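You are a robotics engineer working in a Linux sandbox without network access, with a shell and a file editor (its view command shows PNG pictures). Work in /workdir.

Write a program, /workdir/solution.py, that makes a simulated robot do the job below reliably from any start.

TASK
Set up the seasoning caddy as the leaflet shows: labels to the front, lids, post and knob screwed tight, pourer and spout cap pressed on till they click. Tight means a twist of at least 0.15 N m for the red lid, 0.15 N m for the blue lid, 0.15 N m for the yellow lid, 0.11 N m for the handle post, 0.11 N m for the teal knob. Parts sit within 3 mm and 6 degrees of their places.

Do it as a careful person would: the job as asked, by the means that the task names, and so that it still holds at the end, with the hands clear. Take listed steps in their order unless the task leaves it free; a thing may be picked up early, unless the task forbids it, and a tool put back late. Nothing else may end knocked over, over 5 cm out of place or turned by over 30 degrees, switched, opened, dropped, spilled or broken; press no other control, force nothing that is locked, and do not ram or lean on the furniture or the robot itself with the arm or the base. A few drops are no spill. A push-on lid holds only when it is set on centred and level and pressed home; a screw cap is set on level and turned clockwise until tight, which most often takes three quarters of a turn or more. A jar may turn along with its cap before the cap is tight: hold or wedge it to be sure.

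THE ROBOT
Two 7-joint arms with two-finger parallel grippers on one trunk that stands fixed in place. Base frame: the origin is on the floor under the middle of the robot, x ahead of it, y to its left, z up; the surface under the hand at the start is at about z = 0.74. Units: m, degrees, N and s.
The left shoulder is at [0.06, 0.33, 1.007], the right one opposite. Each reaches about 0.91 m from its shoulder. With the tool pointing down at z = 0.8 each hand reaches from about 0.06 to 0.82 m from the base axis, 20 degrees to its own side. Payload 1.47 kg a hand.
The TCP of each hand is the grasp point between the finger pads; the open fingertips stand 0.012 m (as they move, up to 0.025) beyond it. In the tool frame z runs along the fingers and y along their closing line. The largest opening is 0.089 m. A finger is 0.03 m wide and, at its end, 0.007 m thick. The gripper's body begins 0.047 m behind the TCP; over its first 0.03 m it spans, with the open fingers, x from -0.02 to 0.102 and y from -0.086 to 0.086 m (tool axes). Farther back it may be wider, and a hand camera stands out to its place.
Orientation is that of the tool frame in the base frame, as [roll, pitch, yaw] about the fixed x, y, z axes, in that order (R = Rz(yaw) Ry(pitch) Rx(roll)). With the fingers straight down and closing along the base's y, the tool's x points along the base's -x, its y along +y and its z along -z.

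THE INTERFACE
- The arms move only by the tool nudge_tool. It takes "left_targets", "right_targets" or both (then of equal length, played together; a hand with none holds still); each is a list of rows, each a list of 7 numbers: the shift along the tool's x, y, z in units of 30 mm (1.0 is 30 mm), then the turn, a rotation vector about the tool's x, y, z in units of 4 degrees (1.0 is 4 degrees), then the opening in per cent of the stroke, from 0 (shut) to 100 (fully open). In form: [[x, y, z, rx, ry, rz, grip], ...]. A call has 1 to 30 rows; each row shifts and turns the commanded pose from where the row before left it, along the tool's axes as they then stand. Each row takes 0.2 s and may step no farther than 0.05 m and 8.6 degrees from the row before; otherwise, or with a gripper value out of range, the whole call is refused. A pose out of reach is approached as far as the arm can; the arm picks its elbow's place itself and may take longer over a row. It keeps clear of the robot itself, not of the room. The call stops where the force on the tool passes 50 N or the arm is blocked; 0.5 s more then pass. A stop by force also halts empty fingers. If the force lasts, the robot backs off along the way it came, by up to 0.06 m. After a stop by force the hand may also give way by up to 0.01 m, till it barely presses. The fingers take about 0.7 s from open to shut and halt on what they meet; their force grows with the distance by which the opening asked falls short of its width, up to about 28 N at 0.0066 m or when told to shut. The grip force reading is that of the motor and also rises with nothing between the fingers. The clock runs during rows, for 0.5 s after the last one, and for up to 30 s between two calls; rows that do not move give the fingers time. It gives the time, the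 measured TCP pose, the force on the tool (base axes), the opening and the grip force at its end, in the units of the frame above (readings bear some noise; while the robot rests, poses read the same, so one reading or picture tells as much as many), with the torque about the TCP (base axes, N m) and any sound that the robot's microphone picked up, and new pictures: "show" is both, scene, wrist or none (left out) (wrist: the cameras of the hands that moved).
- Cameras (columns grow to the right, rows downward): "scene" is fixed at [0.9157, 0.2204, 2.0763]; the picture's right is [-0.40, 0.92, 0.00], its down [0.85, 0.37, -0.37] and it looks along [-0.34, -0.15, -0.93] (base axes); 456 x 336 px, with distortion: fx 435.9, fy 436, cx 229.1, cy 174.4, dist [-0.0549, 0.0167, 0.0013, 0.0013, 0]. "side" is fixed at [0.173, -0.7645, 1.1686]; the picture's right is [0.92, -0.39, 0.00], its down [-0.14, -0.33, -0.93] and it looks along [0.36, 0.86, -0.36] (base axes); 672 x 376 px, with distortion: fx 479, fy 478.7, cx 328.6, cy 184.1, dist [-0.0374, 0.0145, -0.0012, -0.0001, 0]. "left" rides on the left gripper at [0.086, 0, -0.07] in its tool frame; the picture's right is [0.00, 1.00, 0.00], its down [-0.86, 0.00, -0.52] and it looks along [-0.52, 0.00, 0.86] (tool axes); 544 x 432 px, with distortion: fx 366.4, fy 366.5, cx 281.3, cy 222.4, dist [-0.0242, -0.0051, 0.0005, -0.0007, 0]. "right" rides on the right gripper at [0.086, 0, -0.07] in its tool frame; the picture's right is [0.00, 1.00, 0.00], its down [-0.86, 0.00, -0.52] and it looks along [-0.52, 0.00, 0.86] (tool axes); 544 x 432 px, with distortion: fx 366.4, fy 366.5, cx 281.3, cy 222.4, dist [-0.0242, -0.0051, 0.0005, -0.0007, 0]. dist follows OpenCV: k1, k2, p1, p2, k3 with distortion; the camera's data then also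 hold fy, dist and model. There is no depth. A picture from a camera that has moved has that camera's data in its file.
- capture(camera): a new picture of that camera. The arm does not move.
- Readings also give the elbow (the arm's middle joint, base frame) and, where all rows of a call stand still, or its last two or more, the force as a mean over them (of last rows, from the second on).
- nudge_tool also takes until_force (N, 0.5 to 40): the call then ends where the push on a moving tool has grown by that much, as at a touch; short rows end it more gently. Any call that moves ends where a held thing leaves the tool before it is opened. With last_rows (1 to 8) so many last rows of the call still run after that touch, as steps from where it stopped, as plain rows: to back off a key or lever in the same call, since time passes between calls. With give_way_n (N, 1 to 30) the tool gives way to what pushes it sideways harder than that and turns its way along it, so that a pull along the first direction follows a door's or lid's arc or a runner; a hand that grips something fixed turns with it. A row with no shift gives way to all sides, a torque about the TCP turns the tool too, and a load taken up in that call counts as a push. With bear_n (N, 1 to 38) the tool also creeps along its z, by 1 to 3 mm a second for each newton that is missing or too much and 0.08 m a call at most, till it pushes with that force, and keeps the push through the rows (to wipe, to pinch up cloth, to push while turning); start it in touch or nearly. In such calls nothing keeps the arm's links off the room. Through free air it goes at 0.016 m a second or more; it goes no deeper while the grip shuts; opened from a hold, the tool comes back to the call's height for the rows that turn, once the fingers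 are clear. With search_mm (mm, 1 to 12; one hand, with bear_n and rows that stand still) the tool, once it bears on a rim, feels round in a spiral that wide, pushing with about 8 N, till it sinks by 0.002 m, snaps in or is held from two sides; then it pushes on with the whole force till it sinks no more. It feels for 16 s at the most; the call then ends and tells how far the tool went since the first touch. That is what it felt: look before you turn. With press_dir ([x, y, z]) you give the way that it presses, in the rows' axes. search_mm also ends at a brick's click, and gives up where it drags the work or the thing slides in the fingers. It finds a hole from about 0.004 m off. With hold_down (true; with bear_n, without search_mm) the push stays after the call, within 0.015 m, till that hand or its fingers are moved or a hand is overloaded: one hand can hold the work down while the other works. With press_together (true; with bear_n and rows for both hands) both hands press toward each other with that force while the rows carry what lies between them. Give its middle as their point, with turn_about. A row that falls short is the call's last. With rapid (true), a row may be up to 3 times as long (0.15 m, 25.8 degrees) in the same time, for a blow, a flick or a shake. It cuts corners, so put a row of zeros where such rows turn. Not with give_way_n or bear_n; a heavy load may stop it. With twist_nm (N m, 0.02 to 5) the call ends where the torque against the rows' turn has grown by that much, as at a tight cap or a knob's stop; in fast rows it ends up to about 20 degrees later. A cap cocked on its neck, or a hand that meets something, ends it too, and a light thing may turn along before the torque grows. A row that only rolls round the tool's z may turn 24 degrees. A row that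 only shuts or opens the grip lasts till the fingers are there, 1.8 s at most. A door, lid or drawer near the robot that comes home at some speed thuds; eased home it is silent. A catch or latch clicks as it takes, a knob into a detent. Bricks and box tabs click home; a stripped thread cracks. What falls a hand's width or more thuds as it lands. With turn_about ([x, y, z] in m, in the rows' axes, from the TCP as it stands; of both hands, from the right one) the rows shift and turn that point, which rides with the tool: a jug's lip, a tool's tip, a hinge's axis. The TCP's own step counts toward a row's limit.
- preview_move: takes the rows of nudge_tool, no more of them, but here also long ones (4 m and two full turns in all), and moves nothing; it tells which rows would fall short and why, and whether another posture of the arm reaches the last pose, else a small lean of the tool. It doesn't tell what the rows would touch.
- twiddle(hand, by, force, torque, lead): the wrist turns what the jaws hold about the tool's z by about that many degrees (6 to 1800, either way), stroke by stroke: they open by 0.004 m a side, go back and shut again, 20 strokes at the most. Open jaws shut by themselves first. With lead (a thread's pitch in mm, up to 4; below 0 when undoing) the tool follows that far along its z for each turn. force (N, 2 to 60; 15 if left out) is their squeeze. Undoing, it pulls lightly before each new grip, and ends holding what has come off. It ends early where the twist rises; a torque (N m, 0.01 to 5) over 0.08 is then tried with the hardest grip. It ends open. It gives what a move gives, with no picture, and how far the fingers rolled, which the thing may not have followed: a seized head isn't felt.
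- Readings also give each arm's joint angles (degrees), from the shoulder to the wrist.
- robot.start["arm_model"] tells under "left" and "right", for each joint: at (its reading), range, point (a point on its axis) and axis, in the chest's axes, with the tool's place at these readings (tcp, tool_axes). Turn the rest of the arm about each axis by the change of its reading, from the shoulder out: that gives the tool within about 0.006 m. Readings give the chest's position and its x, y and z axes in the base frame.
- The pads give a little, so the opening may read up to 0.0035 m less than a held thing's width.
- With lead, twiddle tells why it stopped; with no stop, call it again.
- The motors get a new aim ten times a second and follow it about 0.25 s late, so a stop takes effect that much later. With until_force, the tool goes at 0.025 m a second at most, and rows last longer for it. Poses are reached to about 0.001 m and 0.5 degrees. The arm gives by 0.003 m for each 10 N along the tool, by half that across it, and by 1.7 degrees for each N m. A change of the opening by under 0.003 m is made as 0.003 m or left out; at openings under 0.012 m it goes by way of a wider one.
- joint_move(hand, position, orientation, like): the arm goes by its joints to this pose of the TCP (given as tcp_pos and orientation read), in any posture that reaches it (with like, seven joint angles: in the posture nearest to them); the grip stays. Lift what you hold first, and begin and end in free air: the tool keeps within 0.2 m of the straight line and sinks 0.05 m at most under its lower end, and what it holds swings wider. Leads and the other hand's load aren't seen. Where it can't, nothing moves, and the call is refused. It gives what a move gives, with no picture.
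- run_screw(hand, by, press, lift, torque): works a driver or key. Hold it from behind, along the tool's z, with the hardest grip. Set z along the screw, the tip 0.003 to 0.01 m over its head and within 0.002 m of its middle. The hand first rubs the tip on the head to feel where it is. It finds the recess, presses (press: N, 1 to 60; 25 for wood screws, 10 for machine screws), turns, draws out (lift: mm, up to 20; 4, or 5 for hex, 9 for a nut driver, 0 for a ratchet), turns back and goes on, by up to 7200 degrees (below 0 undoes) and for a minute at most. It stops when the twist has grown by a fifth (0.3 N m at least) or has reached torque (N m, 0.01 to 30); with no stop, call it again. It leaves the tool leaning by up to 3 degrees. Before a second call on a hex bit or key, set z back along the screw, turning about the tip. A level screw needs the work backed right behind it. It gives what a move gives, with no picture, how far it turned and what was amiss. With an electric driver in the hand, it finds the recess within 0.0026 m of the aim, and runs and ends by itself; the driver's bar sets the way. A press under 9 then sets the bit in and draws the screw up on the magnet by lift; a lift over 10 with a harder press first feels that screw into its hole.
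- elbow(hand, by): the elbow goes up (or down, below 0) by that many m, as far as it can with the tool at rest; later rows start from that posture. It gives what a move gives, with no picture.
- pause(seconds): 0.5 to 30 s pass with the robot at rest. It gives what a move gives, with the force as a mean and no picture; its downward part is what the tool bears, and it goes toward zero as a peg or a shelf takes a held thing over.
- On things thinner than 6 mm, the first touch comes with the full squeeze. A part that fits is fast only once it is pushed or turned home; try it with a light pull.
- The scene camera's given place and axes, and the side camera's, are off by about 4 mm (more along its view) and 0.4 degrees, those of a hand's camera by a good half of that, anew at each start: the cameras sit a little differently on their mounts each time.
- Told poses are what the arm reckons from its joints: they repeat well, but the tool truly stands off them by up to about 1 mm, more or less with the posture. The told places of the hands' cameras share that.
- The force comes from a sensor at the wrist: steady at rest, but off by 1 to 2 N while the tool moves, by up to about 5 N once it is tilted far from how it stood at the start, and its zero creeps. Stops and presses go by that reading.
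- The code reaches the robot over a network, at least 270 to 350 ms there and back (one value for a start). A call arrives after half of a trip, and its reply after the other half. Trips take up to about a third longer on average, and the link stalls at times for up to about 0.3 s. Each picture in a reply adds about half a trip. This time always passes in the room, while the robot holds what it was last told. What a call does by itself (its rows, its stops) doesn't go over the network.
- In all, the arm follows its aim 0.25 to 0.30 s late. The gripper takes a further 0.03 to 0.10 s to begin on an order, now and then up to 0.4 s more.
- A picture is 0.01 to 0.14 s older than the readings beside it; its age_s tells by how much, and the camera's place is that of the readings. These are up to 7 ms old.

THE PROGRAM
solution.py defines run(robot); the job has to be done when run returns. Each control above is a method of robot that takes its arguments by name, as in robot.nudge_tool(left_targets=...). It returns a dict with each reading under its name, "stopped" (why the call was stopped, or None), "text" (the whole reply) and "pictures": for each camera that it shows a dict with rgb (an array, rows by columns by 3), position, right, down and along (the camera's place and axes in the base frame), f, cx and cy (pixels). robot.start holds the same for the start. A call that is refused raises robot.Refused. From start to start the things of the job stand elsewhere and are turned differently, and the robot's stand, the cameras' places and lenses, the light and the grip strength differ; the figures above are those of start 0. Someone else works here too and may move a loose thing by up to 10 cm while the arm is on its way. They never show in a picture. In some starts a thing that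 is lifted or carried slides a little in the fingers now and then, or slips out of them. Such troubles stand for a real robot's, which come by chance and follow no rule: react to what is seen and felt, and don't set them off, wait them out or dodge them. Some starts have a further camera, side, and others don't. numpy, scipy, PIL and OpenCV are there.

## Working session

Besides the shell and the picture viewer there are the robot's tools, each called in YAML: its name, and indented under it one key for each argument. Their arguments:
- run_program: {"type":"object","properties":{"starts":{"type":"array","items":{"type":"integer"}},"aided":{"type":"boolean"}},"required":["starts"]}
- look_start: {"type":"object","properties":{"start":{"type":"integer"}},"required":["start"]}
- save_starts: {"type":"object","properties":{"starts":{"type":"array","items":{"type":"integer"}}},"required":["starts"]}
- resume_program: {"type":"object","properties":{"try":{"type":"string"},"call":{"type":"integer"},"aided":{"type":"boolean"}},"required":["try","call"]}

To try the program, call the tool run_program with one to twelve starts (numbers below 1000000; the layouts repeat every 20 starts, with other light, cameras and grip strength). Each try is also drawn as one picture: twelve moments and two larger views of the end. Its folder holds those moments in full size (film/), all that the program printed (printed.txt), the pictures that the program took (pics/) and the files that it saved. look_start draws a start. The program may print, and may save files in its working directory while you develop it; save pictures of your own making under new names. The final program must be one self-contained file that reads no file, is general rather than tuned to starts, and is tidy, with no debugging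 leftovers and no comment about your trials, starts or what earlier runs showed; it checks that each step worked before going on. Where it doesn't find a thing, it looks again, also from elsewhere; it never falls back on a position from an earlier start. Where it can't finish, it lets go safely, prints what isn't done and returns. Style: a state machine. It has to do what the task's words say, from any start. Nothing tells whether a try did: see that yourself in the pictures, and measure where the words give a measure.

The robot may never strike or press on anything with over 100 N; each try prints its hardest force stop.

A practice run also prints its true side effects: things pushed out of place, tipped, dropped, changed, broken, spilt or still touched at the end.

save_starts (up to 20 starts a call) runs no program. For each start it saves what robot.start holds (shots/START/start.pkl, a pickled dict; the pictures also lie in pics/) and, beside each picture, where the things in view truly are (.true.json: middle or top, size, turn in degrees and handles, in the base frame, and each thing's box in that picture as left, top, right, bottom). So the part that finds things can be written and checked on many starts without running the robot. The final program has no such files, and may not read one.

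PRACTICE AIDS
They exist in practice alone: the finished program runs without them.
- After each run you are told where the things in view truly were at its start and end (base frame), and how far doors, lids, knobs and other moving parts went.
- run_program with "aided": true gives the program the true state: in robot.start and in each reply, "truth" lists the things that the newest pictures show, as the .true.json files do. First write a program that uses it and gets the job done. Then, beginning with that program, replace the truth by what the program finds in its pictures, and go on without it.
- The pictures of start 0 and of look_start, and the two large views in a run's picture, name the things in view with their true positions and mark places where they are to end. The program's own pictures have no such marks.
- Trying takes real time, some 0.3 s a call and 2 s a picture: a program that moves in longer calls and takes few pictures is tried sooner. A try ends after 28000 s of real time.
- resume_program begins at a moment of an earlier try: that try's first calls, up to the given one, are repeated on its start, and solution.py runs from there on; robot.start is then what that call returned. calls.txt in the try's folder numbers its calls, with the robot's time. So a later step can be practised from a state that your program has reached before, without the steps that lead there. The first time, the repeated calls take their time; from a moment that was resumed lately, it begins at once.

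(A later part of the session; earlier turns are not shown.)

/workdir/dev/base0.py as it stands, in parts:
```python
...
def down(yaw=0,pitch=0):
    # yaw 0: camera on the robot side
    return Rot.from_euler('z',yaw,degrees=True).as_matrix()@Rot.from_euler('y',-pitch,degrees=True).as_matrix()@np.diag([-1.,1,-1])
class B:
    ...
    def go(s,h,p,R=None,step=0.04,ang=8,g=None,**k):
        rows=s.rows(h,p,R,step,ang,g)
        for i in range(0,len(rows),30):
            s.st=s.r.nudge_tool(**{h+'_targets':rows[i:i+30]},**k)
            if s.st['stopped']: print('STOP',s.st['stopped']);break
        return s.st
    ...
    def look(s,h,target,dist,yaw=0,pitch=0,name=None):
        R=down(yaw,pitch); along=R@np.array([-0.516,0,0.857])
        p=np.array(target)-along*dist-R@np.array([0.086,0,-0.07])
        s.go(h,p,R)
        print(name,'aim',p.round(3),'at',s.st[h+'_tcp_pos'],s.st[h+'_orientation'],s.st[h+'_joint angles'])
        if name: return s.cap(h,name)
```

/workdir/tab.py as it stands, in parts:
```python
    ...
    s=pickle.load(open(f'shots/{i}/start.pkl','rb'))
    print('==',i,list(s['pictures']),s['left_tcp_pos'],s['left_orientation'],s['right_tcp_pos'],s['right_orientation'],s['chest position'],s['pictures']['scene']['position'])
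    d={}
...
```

```bash
cd /workdir; ls runs/002_start0 runs/002_start0/*/; cat runs/002_start0/calls.txt | cut -c1-200; cat > dev/mont.py <<'E'
import sys,cv2,numpy as np
out=sys.argv[1]; cols=int(sys.argv[2]); sc=float(sys.argv[3]); fs=sys.argv[4:]
rot=False
if fs[0]=='-r': rot=True; fs=fs[1:]
ims=[]
for f in fs:
    im=cv2.imread(f)
    if rot: im=im[::-1,::-1].copy()
    im=cv2.resize(im,None,fx=sc,fy=sc,interpolation=cv2.INTER_CUBIC if sc>1 else cv2.INTER_AREA)
    cv2.putText(im,f.split('/')[-1][:-4],(3,14),0,0.5,(0,255,255),1)
    ims.append(im)
H=max(i.shape[0] for i in ims);W=max(i.shape[1] for i in ims)
ims=[cv2.copyMakeBorder(i,0,H-i.shape[0],0,W-i.shape[1],0) for i in ims]
while len(ims)%cols: ims.append(ims[0]*0)
cv2.imwrite(out,np.vstack([np.hstack(ims[r:r+cols]) for r in range(0,len(ims),cols)]))
E
cd runs/002_start0; python3 ../../dev/mont.py /tmp/a.png 1 2 -r leaf0.png;  python3 ../../dev/mont.py /tmp/b.png 2 1.6 -r leaf1.png leaf2.png leaf4.png leaf3.png
```

```text
runs/002_start0:
calls.txt
film
film.png
leaf0.pkl
leaf0.png
leaf1.pkl
leaf1.png
leaf2.pkl
leaf2.png
leaf3.pkl
leaf3.png
leaf4.pkl
leaf4.png
pics
printed.txt
solution.py

runs/002_start0/film/:
00_0s.png
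01_0s.png
02_7s.png
03_7s.png
04_7s.png
05_7s.png
06_13s.png
07_13s.png
08_13s.png
09_13s.png
10_15s.png
11_15s.png

runs/002_start0/pics/:
000_left.json
000_left.png
000_right.json
000_right.png
000_scene.json
000_scene.png
000_side.json
000_side.png
003_left.json
003_left.png
006_left.json
006_left.png
008_left.json
008_left.png
011_left.json
011_left.png
013_left.json
013_left.png
1 1.9 s nudge_tool
2 3.8 s nudge_tool
3 4.1 s capture
4 6.8 s nudge_tool
5 7.2 s capture
6 9.7 s nudge_tool
7 10.0 s capture
8 12.7 s nudge_tool
9 12.9 s capture
10 14.7 s nudge_tool
11 15.0 s capture
```

View /tmp/a.png

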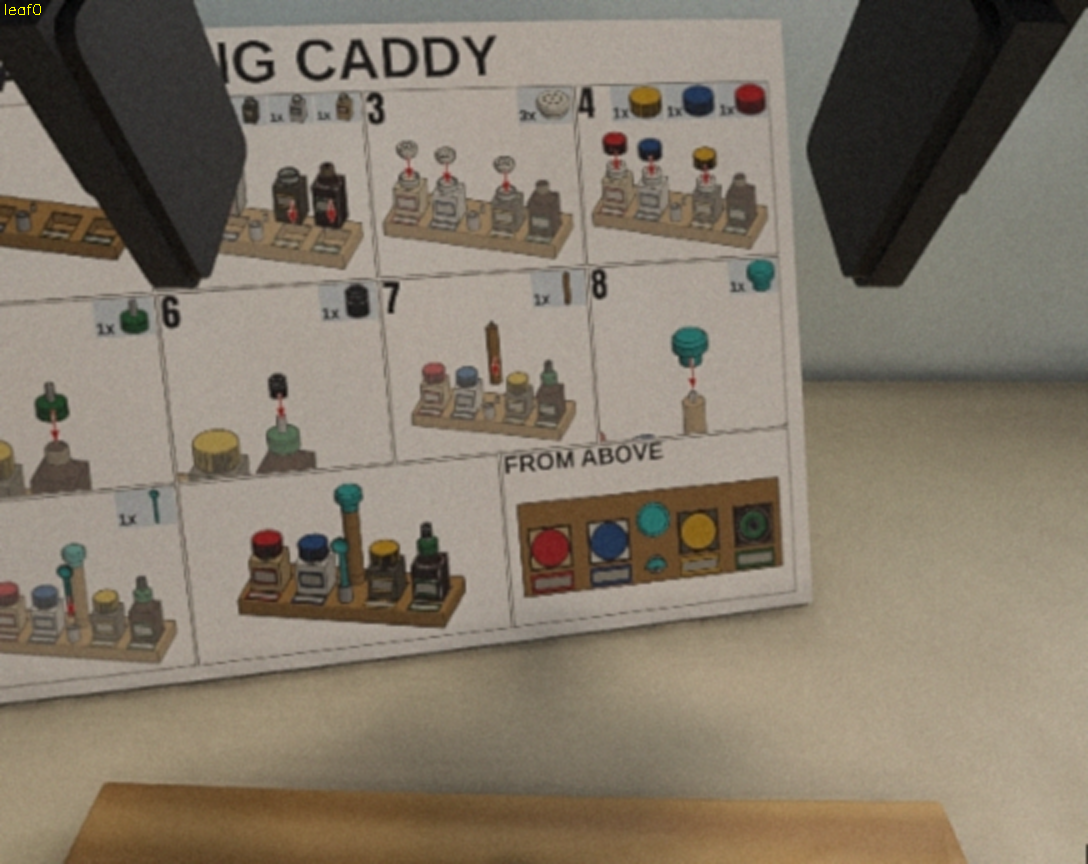

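View /tmp/b.png

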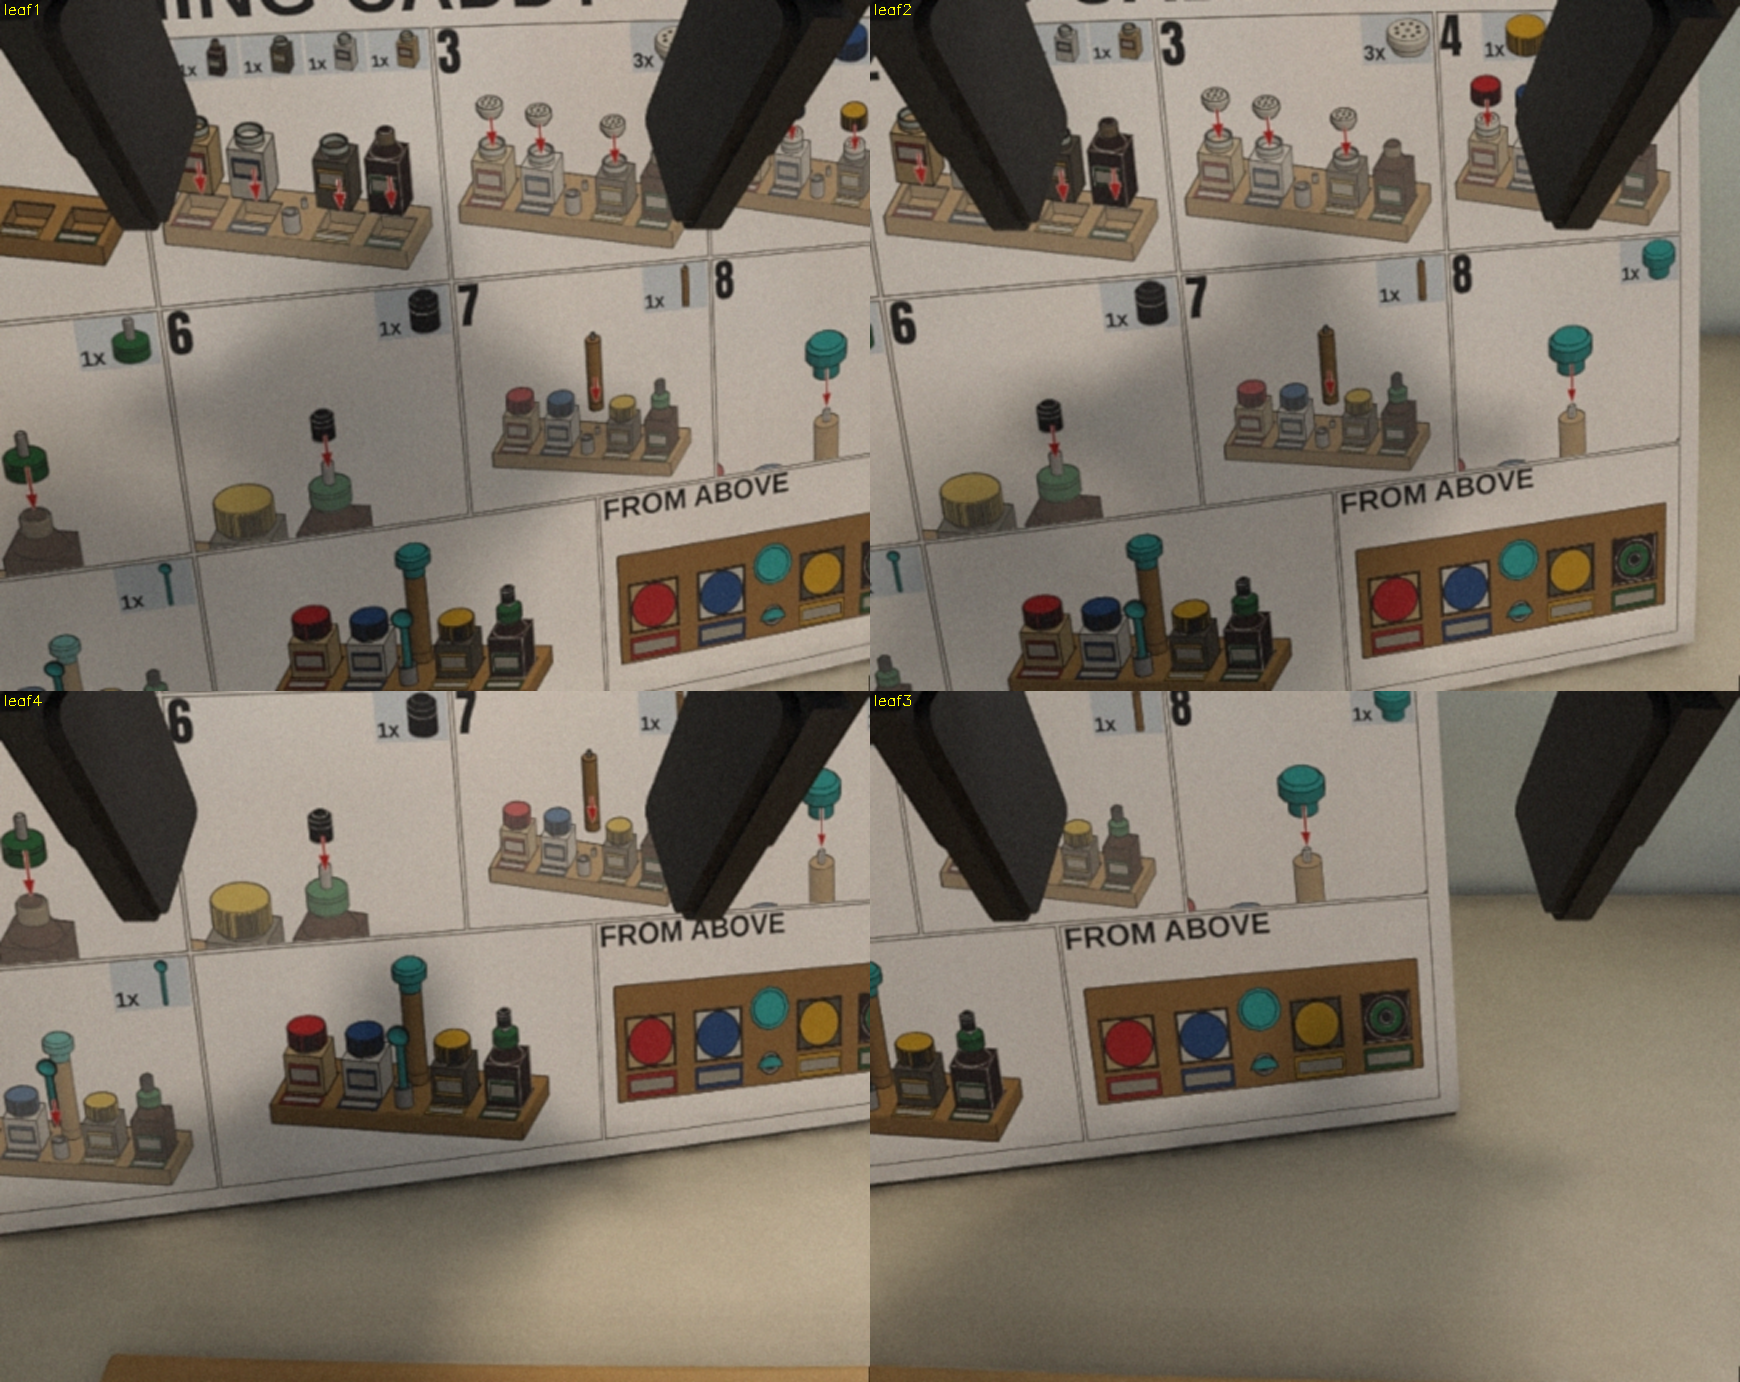

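```bash
cd /workdir; cat dev/base0.py > solution.py; cat >> solution.py <<'E'
def run(robot):
    b=B(robot)
    b.go('right',[0.35,-0.40,1.05],down())
    L=lambda *a: b.look('left',*a)
    L([0.63,0.0,0.76],0.30,0,-31,'cad_top')
    L([0.63,0.0,0.76],0.17,0,-20,'cad_top2')
    L([0.63,0.02,0.77],0.19,0,25,'cad_front')
    L([0.63,0.10,0.76],0.17,0,0,'cad_l')
    b.go('left',[0.5,0.2,0.98],down())
    L([0.53,0.221,0.80],0.17,0,0,'salt')
    L([0.53,0.221,0.80],0.17,0,-31,'salt_top')
    L([0.629,0.253,0.82],0.17,0,0,'cruet')
    L([0.629,0.253,0.82],0.2,-30,30,'cruet2')
    b.go('left',[0.5,0.3,0.98],down())
    L([0.502,0.423,0.80],0.17,0,0,'pepper')
    L([0.404,0.266,0.80],0.17,0,0,'garlic')
    b.go('left',[0.4,0.35,1.05],down())
    R=lambda *a: b.look('right',*a)
    R([0.461,-0.206,0.75],0.15,0,0,'sifter')
    R([0.515,-0.174,0.75],0.19,0,0,'cap')
    R([0.585,-0.23,0.76],0.18,0,15,'pourer')
    b.go('right',[0.5,-0.2,0.98],down())
    R([0.535,-0.123,0.86],0.17,0,20,'post')
    b.go('right',[0.5,-0.3,0.98],down())
    R([0.521,-0.386,0.82],0.19,0,20,'spoon')
    R([0.521,-0.386,0.82],0.19,-60,20,'spoon2')
    b.go('right',[0.4,-0.2,0.98],down())
    R([0.454,-0.076,0.75],0.16,0,20,'lid')
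E
```

```text
(no output)
```

run_program:
  starts: [0]
  aided: true

```text
start 0: the program ran to its end; ended at 53 s after 41 calls; force stops 0; side effects: pressed on wallx+ with the arm or base; picture: runs/003_start0/film.png
truly, at the start (base frame, m): bamboo caddy base middle [0.631, 0.003, 0.769], turned -91.0 degrees; garlic shaker middle [0.404, 0.266, 0.783], turned 2.0 degrees; sifter top middle [0.494, 0.294, 0.748], turned -67.0 degrees; salt shaker middle [0.53, 0.221, 0.783], turned 51.0 degrees; sifter top middle [0.521, -0.037, 0.748], turned 5.0 degrees; pepper shaker middle [0.502, 0.423, 0.783], turned -24.0 degrees; sifter top middle [0.461, -0.206, 0.748], turned -143.0 degrees; oyster sauce cruet middle [0.629, 0.253, 0.796], turned -1.0 degrees; teal spice spoon middle [0.521, -0.386, 0.802], turned -115.0 degrees; red lid middle [0.454, -0.076, 0.752], turned -128.0 degrees; blue lid middle [0.444, -0.001, 0.752], turned -115.0 degrees; yellow lid middle [0.472, 0.101, 0.752], turned 63.0 degrees; green pourer middle [0.585, -0.201, 0.759], turned 55.0 degrees; black spout cap middle [0.515, -0.174, 0.751], turned -69.0 degrees; handle post middle [0.535, -0.123, 0.811], turned -72.0 degrees; teal knob middle [0.58, -0.268, 0.757], turned 10.0 degrees
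truly, at the end (base frame, m): bamboo caddy base middle [0.631, 0.003, 0.769], turned -91.0 degrees; garlic shaker middle [0.404, 0.266, 0.783], turned 2.0 degrees; sifter top middle [0.494, 0.294, 0.748], turned -67.0 degrees; salt shaker middle [0.53, 0.221, 0.783], turned 51.0 degrees; sifter top middle [0.521, -0.037, 0.748], turned 5.0 degrees; pepper shaker middle [0.502, 0.423, 0.783], turned -24.0 degrees; sifter top middle [0.461, -0.206, 0.748], turned -143.0 degrees; oyster sauce cruet middle [0.629, 0.253, 0.796], turned -1.0 degrees; teal spice spoon middle [0.521, -0.386, 0.802], turned -115.0 degrees; red lid middle [0.454, -0.076, 0.752], turned -128.0 degrees; blue lid middle [0.444, -0.001, 0.752], turned -115.0 degrees; yellow lid middle [0.472, 0.101, 0.752], turned 63.0 degrees; green pourer middle [0.585, -0.201, 0.759], turned 55.0 degrees; black spout cap middle [0.515, -0.174, 0.751], turned -69.0 degrees; handle post middle [0.535, -0.123, 0.811], turned -72.0 degrees; teal knob middle [0.58, -0.268, 0.757], turned 10.0 degrees
.5, 59.1, 7.3, 24.5, 2.5, 113.0, -151.1]
cad_front aim [0.58  0.02  0.849] at [0.5797, 0.0197, 0.8497] [180.0, 25.2, 179.9] [34.0, 23.0, -1.5, 114.3, -32.0, 24.4, -120.1]
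cad_l aim [0.628 0.1   0.836] at [0.6285, 0.1005, 0.8347] [-179.9, -0.3, -180.0] [13.6, 36.0, 10.6, 89.4, -7.3, 55.5, -153.7]
salt aim [0.528 0.221 0.876] at [0.5292, 0.2206, 0.8764] [-180.0, 0.0, -179.9] [3.7, 8.8, 9.8, 122.2, -2.0, 49.2, -165.3]
salt_top aim [0.568 0.221 0.866] at [0.5669, 0.2208, 0.8658] [-180.0, -31.1, 179.9] [5.2, 42.2, 6.8, 72.9, 1.3, 95.7, -168.8]
cruet aim [0.627 0.253 0.896] at [0.6275, 0.2534, 0.8949] [179.9, -0.2, 179.9] [2.8, 23.6, 5.7, 97.9, -2.8, 58.8, -170.5]
STOP stopped in row 4 (left hand): the arm was blocked (forearm on something outside); the commanded pose is now the measured one
cruet2 aim [0.572 0.286 0.899] at [0.585, 0.1849, 0.9218] [177.3, 19.1, 152.8] [-54.4, 16.5, 71.0, 124.3, -25.3, 32.8, -174.2]
STOP stopped in row 4 (left hand): the arm was blocked (forearm on something outside); the commanded pose is now the measured one
pepper aim [0.5   0.423 0.876] at [0.4992, 0.3811, 0.9272] [179.9, -3.6, -174.6] [83.8, -6.1, -88.7, 123.0, -7.0, 60.9, -175.7]
STOP stopped in row 2 (left hand): the arm was blocked (forearm on something outside); the commanded pose is now the measured one
garlic aim [0.402 0.266 0.876] at [0.4951, 0.3752, 0.9239] [178.8, -3.6, -174.8] [76.7, -4.6, -80.8, 124.3, -6.5, 60.3, -175.4]
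STOP stopped in row 2 (left hand): the arm was blocked (forearm on something outside); the commanded pose is now the measured one
sifter aim [ 0.47  -0.206  0.809] at [0.4698, -0.2056, 0.8084] [-179.7, 0.0, -180.0] [122.5, -30.3, -105.1, 134.2, -43.0, 46.1, -131.9]
cap aim [ 0.503 -0.174  0.843] at [0.5028, -0.1749, 0.8436] [179.7, 0.0, 179.9] [129.3, -32.6, -105.4, 124.5, -40.0, 53.4, -132.1]
pourer aim [ 0.557 -0.23   0.84 ] at [0.5565, -0.2298, 0.8392] [-179.9, 15.0, 179.9] [124.2, -28.5, -111.1, 128.9, -53.7, 36.0, -129.4]
post aim [ 0.507 -0.123  0.931] at [0.5082, -0.1234, 0.931] [180.0, 19.8, 179.8] [106.8, -15.4, -77.2, 131.3, -39.1, 40.4, -124.2]
spoon aim [ 0.478 -0.386  0.903] at [0.4776, -0.3871, 0.9044] [-179.8, 19.8, 179.8] [63.7, -45.8, -70.9, 146.1, -62.1, 46.5, -144.8]
spoon2 aim [ 0.499 -0.349  0.903] at [0.4995, -0.3486, 0.9034] [-180.0, 20.1, 119.8] [72.8, -14.2, -66.3, 136.2, -43.0, 49.7, -84.9]
lid aim [ 0.434 -0.076  0.814] at [0.4343, -0.0764, 0.8129] [-179.7, 19.8, 179.9] [101.4, 13.0, -63.0, 145.7, -5.9, 13.4, -133.7]
```

```bash
cd /workdir/runs/003_start0; python3 ../../dev/mont.py /tmp/a.png 3 1.15 -r cad_top.png cad_top2.png cad_front.png cad_l.png salt.png salt_top.png cruet.png cruet2.png pepper.png;  python3 ../../dev/mont.py /tmp/b.png 3 1.15 -r sifter.png cap.png pourer.png post.png spoon.png spoon2.png lid.png
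```

```text
(no output)
```

View /tmp/a.png

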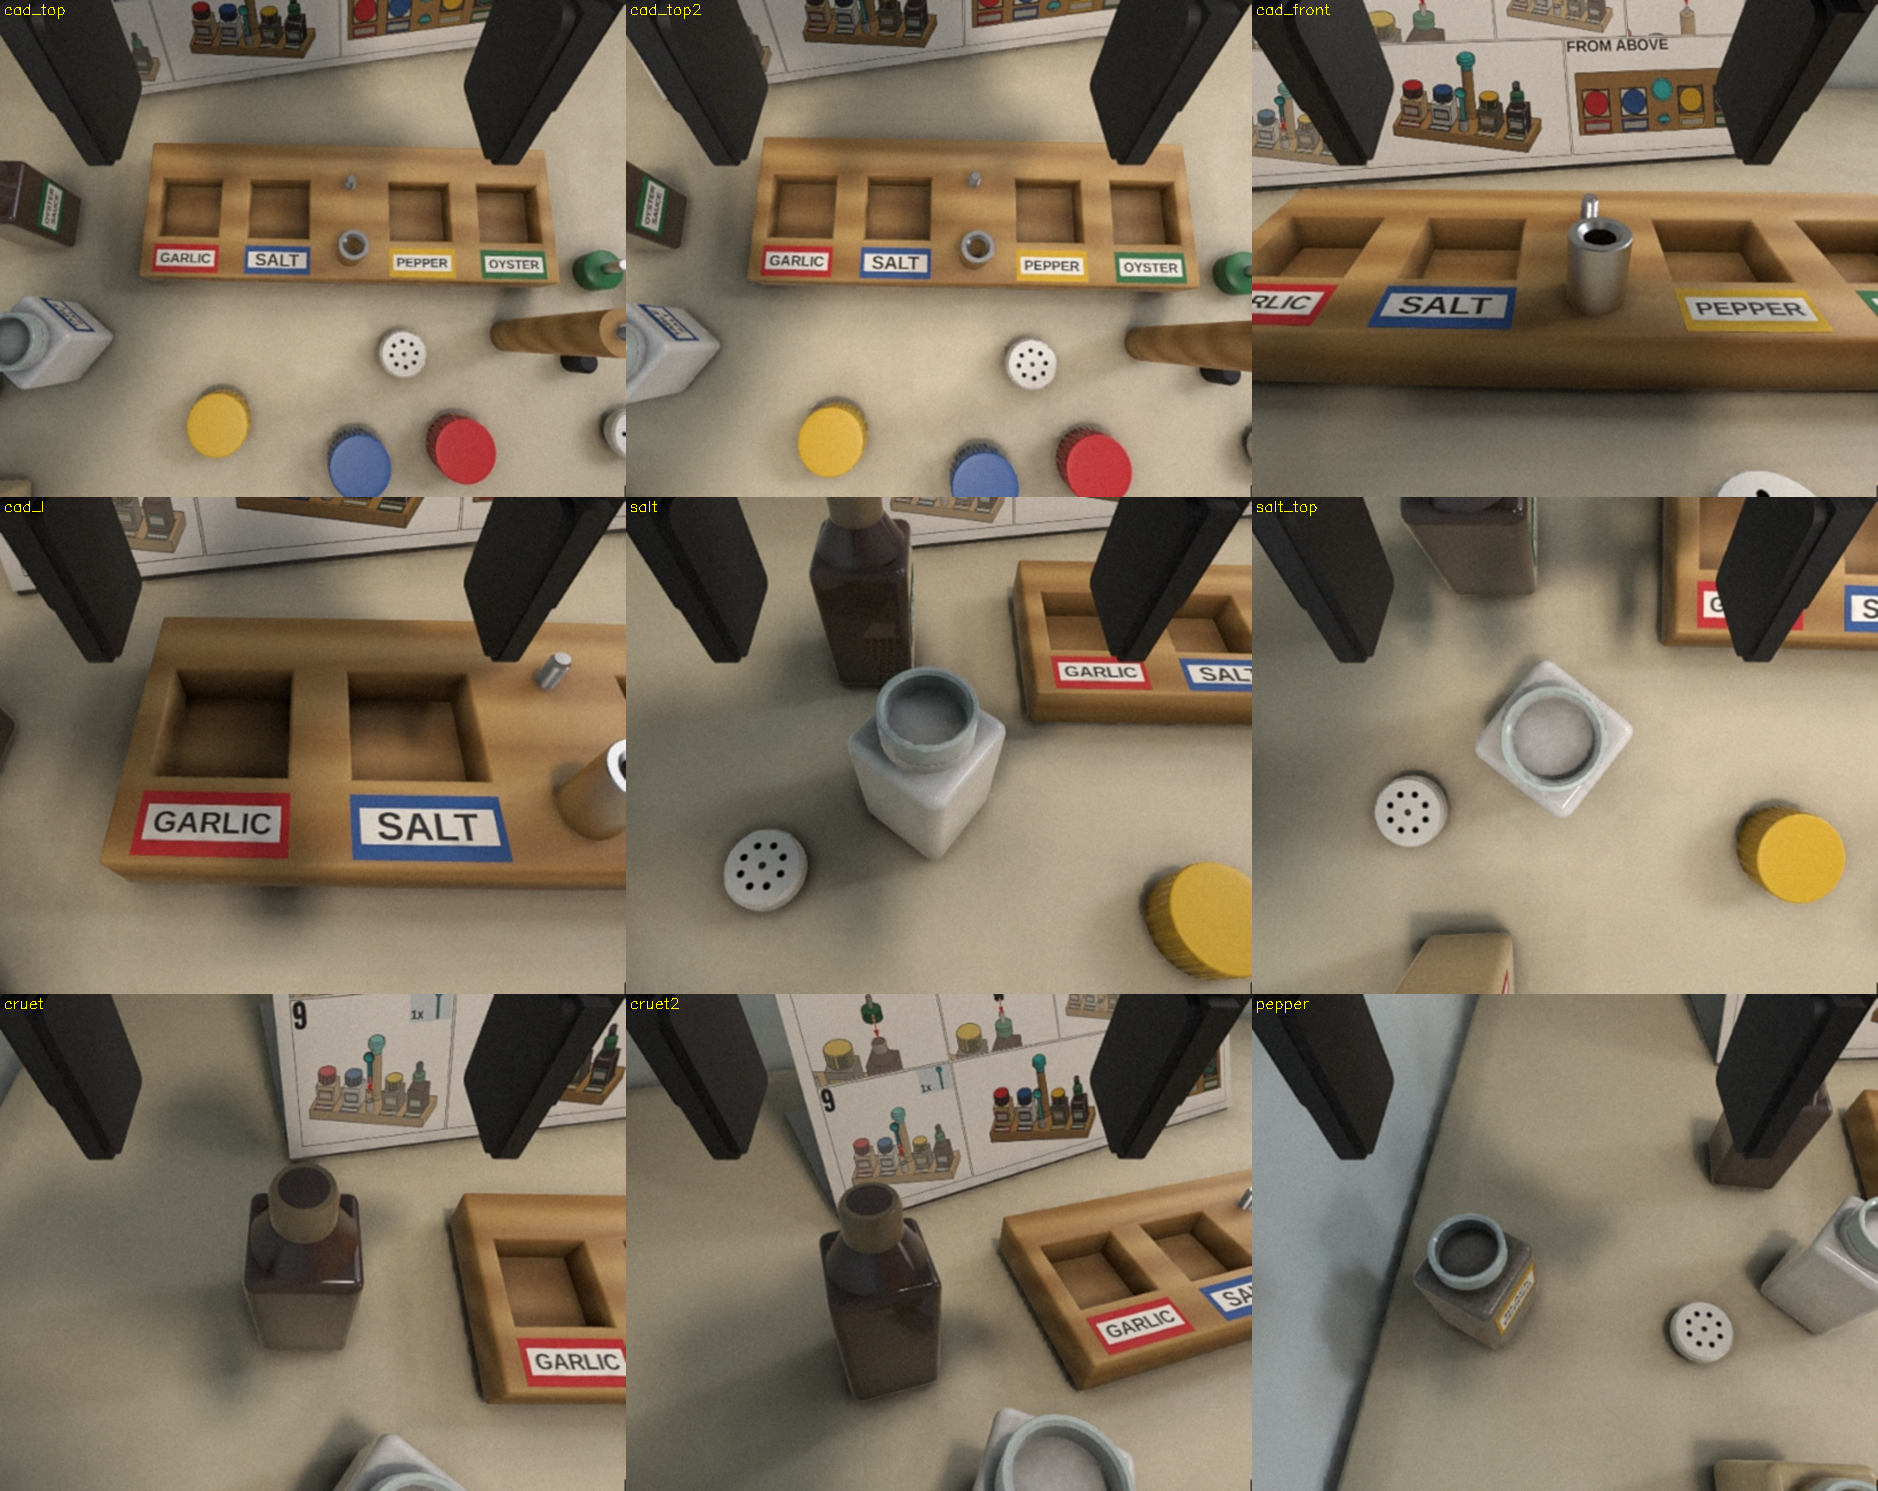

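View /tmp/b.png

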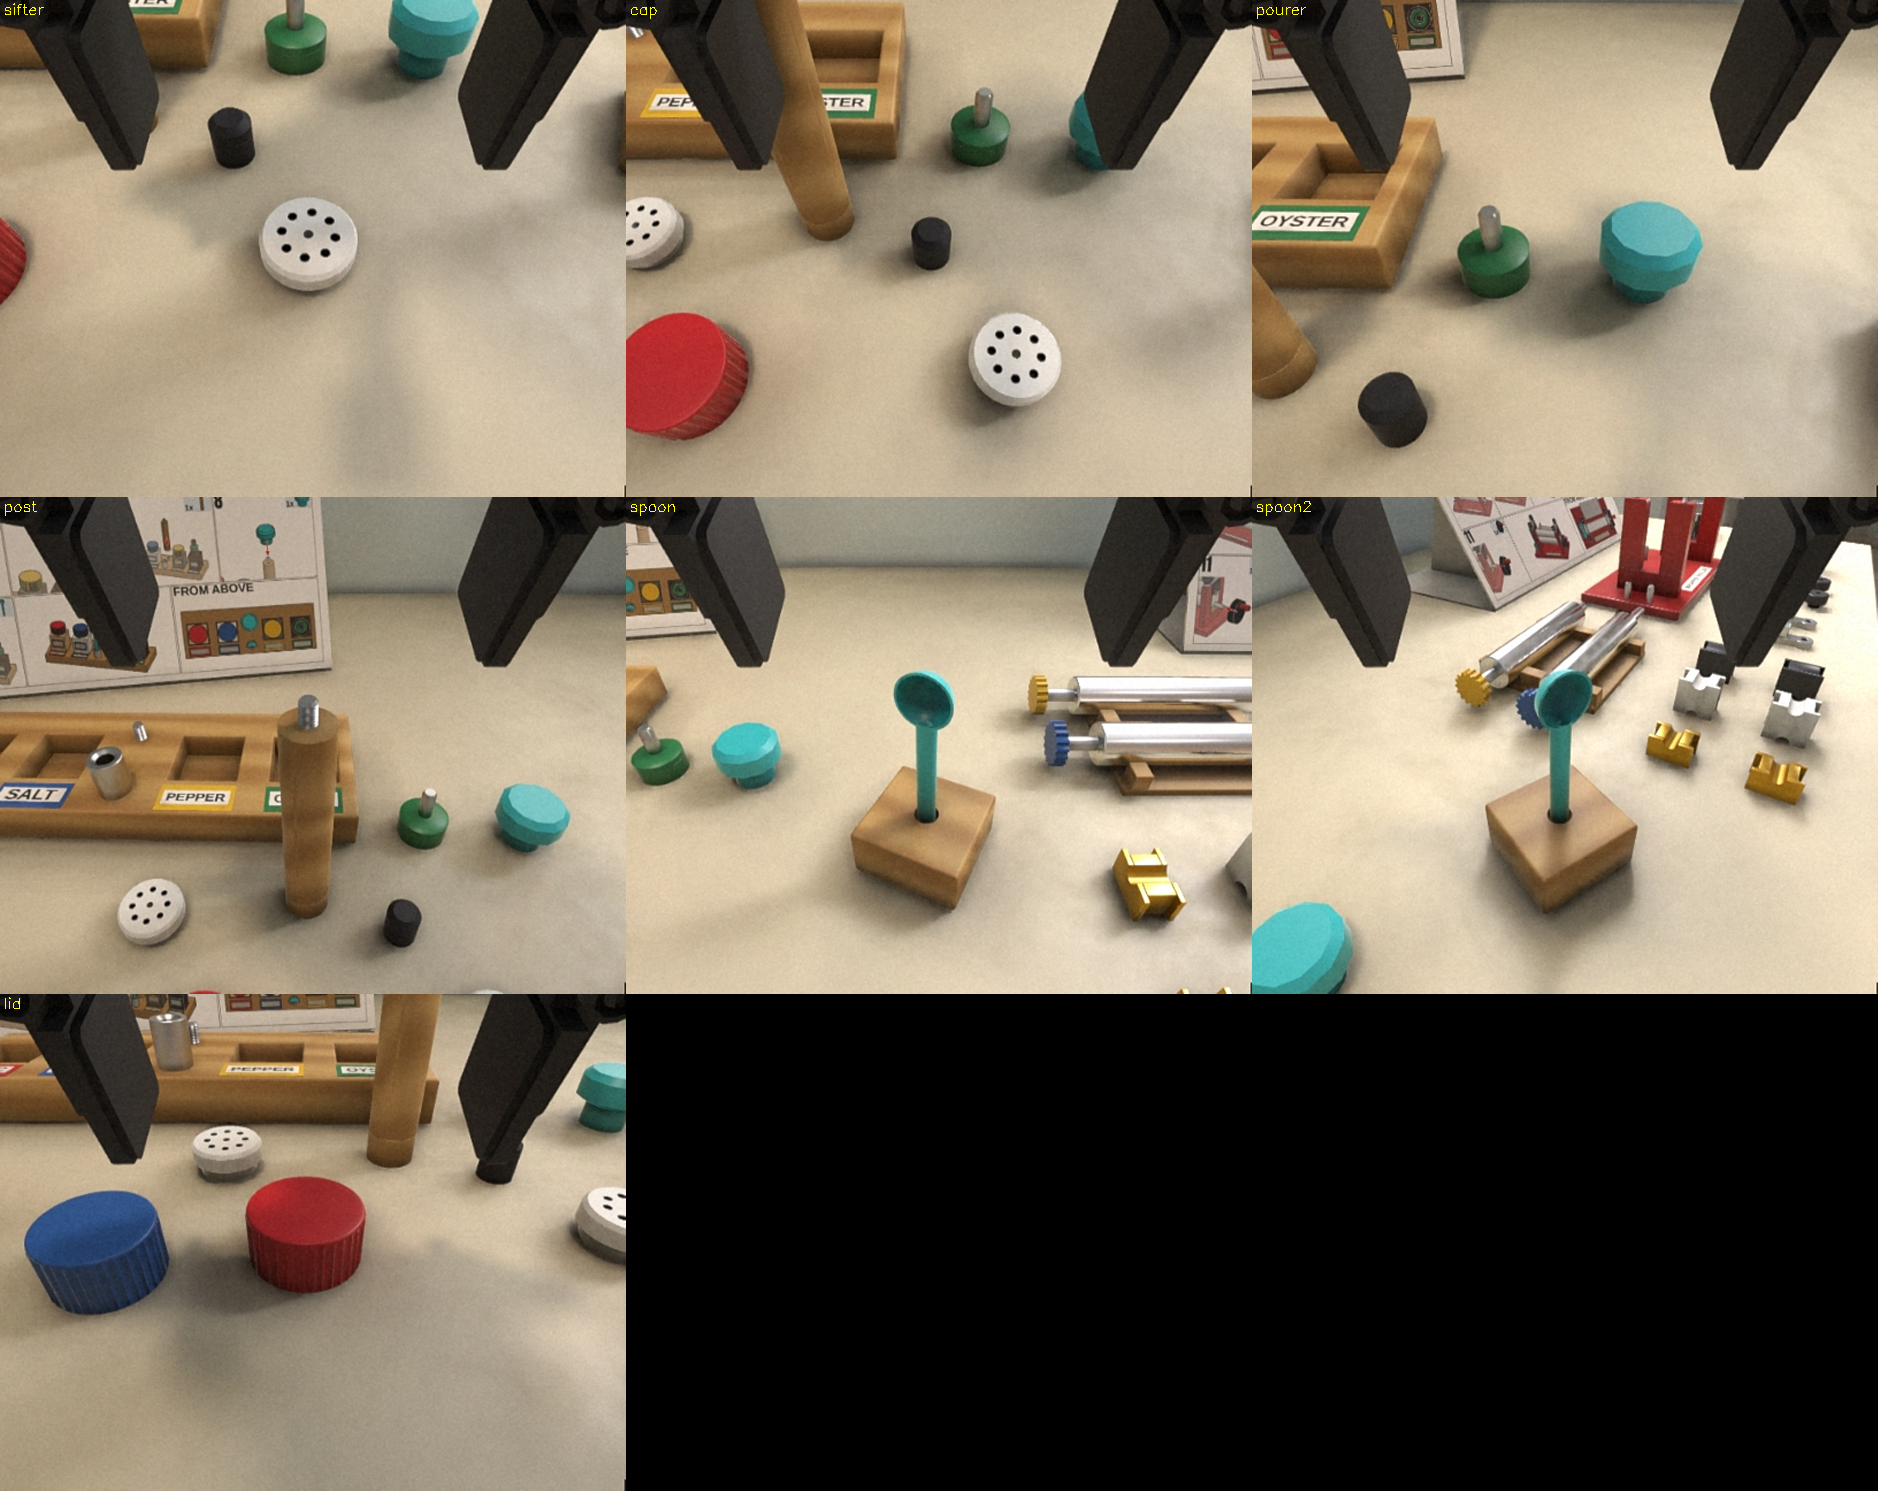

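View /workdir/runs/003_start0/film.png

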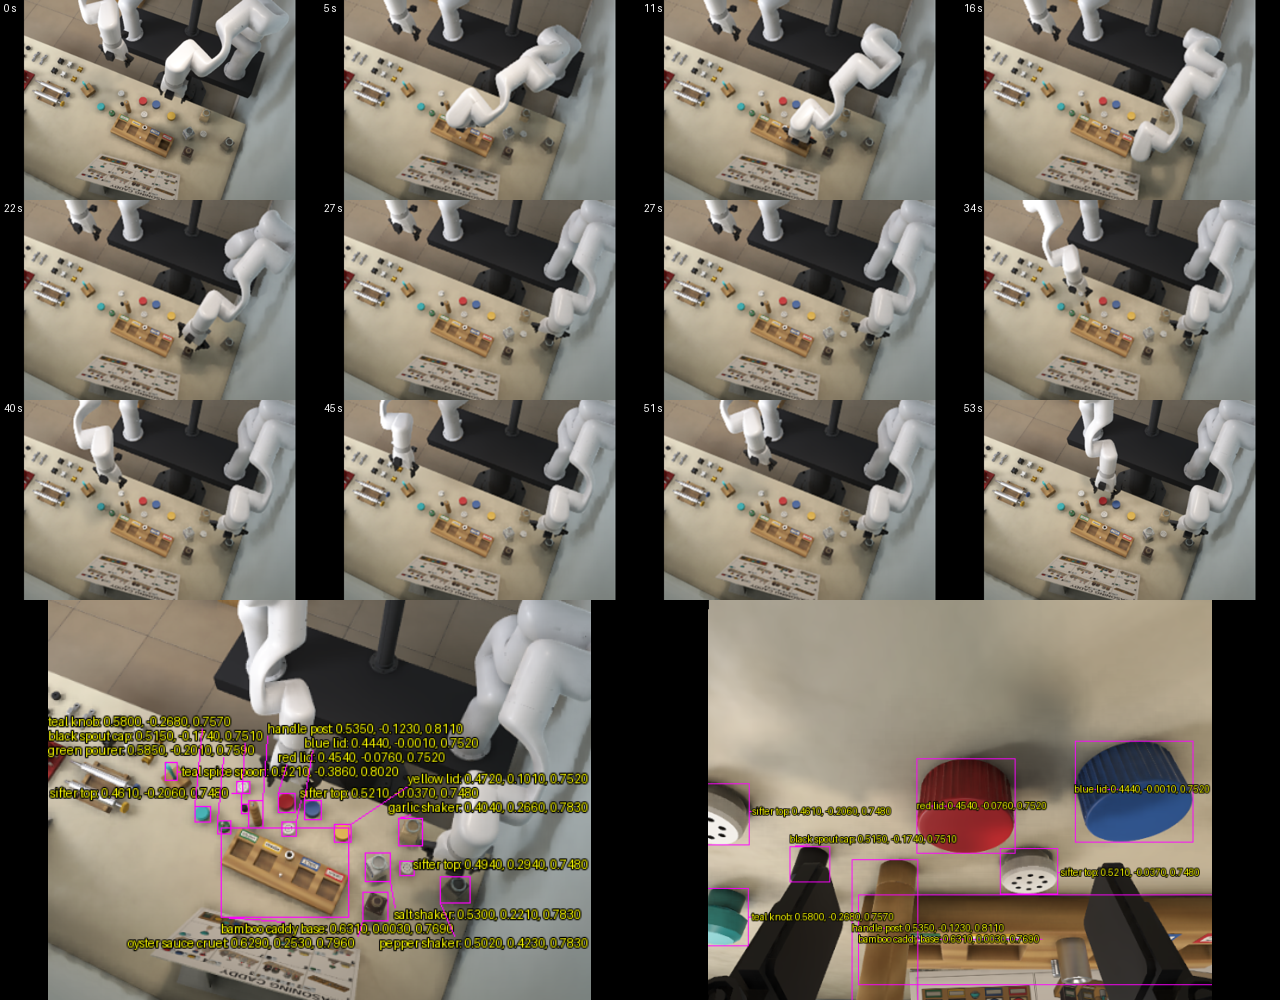

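```bash
cd /workdir
python3 -c "import torch" ; python3 -c "import sklearn"; which gcc g++ cc; pip list 2>/dev/null | head -40
cat > dev/geo.py <<'E'
import numpy as np, cv2, pickle
def proj(pic,P):
    P=np.asarray(P,float); d=P-pic['position']
    x=d@pic['right'];y=d@pic['down'];z=d@pic['along']
    x=x/z;y=y/z;k1,k2,p1,p2,k3=pic['dist'];r=x*x+y*y;s=1+k1*r+k2*r*r+k3*r**3
    return np.stack([pic['f']*(x*s+2*p1*x*y+p2*(r+2*x*x))+pic['cx'],pic['fy']*(y*s+p1*(r+2*y*y)+2*p2*x*y)+pic['cy']],-1)
def ray(pic,uv):
    K=np.array([[pic['f'],0,pic['cx']],[0,pic['fy'],pic['cy']],[0,0,1]])
    n=cv2.undistortPoints(np.array(uv,float).reshape(-1,1,2),K,np.array(pic['dist'])).reshape(-1,2)
    return n[:,:1]*pic['right']+n[:,1:]*pic['down']+pic['along']
def onz(pic,uv,z):
    d=ray(pic,uv); return pic['position']+d*((z-pic['position'][2])/d[:,2:])
def plane(pic,o,u,v,U,V,res):
    a=np.arange(U[0],U[1],res);b=np.arange(V[1],V[0],-res)
    A,B=np.meshgrid(a,b); P=np.array(o)+A[...,None]*np.array(u)+B[...,None]*np.array(v)
    uv=proj(pic,P).astype(np.float32)
    return cv2.remap(pic['rgb'],uv[...,0],uv[...,1],cv2.INTER_CUBIC)[:,:,::-1].copy()
def grid(im,U,V,res,step=0.01):
    for a in np.arange(np.ceil(U[0]/step)*step,U[1],step):
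        x=int(round((a-U[0])/res)); im[::4,min(x,im.shape[1]-1)]=(0,255,255); cv2.putText(im,f'{a*1000:.0f}',(x+1,10),0,0.35,(0,0,255),1)
    for a in np.arange(np.ceil(V[0]/step)*step,V[1],step):
        y=int(round((V[1]-a)/res)); im[min(y,im.shape[0]-1),::4]=(0,255,255); cv2.putText(im,f'{a*1000:.0f}',(0,y-1),0,0.35,(0,0,255),1)
    return im
def load(f): return pickle.load(open(f,'rb'))[0]
E
cd dev; python3 -c "
from geo import *
print(pickle.load(open('../runs/003_start0/cad_top.pkl','rb'))[1])
a=np.radians(-91);u=[np.cos(a),np.sin(a),0];v=[-np.sin(a),np.cos(a),0]
U=(-.17,.17);V=(-.065,.065);res=0.0002
ims=[grid(plane(load(f'../runs/003_start0/{n}.pkl'),[0.631,0.003,0.768],u,v,U,V,res),U,V,res) for n in('cad_top2','cad_l')]
cv2.imwrite('/tmp/a.png',np.vstack(ims))
"
```

```text
[{'name': 'bamboo caddy base', 'centre': [0.631, 0.003, 0.769], 'size': [0.32, 0.11, 0.058], 'yaw': -91.0, 'tilt': 0, 'foot_top_z': [0.74, 0.798]}, {'name': 'garlic shaker', 'centre': [0.404, 0.266, 0.783], 'size': [0.046, 0.046, 0.086], 'yaw': 2.0, 'tilt': 0, 'foot_top_z': [0.74, 0.826]}, {'name': 'sifter top', 'centre': [0.494, 0.294, 0.748], 'size': [0.035, 0.035, 0.017], 'yaw': -67.0, 'tilt': 0, 'foot_top_z': [0.74, 0.757]}, {'name': 'salt shaker', 'centre': [0.53, 0.221, 0.783], 'size': [0.046, 0.046, 0.086], 'yaw': 51.0, 'tilt': 0, 'foot_top_z': [0.74, 0.826]}, {'name': 'sifter top', 'centre': [0.521, -0.037, 0.748], 'size': [0.035, 0.035, 0.017], 'yaw': 5.0, 'tilt': 0, 'foot_top_z': [0.74, 0.757]}, {'name': 'pepper shaker', 'centre': [0.502, 0.423, 0.783], 'size': [0.046, 0.046, 0.086], 'yaw': -24.0, 'tilt': 0, 'foot_top_z': [0.74, 0.826]}, {'name': 'sifter top', 'centre': [0.461, -0.206, 0.748], 'size': [0.035, 0.035, 0.017], 'yaw': -143.0, 'tilt': 0, 'foot_top_z': [0.74, 0.757]}, {'name':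 'oyster sauce cruet', 'centre': [0.629, 0.253, 0.796], 'size': [0.046, 0.046, 0.112], 'yaw': -1.0, 'tilt': 0, 'foot_top_z': [0.74, 0.852]}, {'name': 'teal spice spoon', 'centre': [0.521, -0.386, 0.802], 'size': [0.028, 0.012, 0.114], 'yaw': -115.0, 'tilt': 0, 'foot_top_z': [0.745, 0.858]}, {'name': 'red lid', 'centre': [0.454, -0.076, 0.752], 'size': [0.044, 0.044, 0.023], 'yaw': -128.0, 'tilt': 0, 'foot_top_z': [0.74, 0.763]}, {'name': 'blue lid', 'centre': [0.444, -0.001, 0.752], 'size': [0.044, 0.044, 0.023], 'yaw': -115.0, 'tilt': 0, 'foot_top_z': [0.74, 0.763]}, {'name': 'yellow lid', 'centre': [0.472, 0.101, 0.752], 'size': [0.044, 0.044, 0.023], 'yaw': 63.0, 'tilt': 0, 'foot_top_z': [0.74, 0.763]}, {'name': 'green pourer', 'centre': [0.585, -0.201, 0.759], 'size': [0.032, 0.032, 0.038], 'yaw': 55.0, 'tilt': 0, 'foot_top_z': [0.74, 0.778]}, {'name': 'black spout cap', 'centre': [0.515, -0.174, 0.751], 'size': [0.018, 0.018, 0.022], 'yaw': -69.0, 'tilt': 0, 'foot_top_z': [0.74, 0.762]}, {'name': 'handle post', 'centre': [0.535, -0.123, 0.811], 'size': [0.025, 0.025, 0.142], 'yaw': -72.0, 'tilt': 0, 'foot_top_z': [0.74, 0.882]}, {'name': 'teal knob', 'centre': [0.58, -0.268, 0.757], 'size': [0.041, 0.041, 0.034], 'yaw': 10.0, 'tilt': 0, 'foot_top_z': [0.74, 0.774]}]Traceback (most recent call last):
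  File "<string>", line 1, in <module>
    import torch
ModuleNotFoundError: No module named 'torch'
Traceback (most recent call last):
  File "<string>", line 1, in <module>
    import sklearn
ModuleNotFoundError: No module named 'sklearn'
which: no gcc in (/usr/local/sbin:/usr/local/bin:/usr/sbin:/usr/bin:/sbin:/bin)
which: no g++ in (/usr/local/sbin:/usr/local/bin:/usr/sbin:/usr/bin:/sbin:/bin)
which: no cc in (/usr/local/sbin:/usr/local/bin:/usr/sbin:/usr/bin:/sbin:/bin)
```

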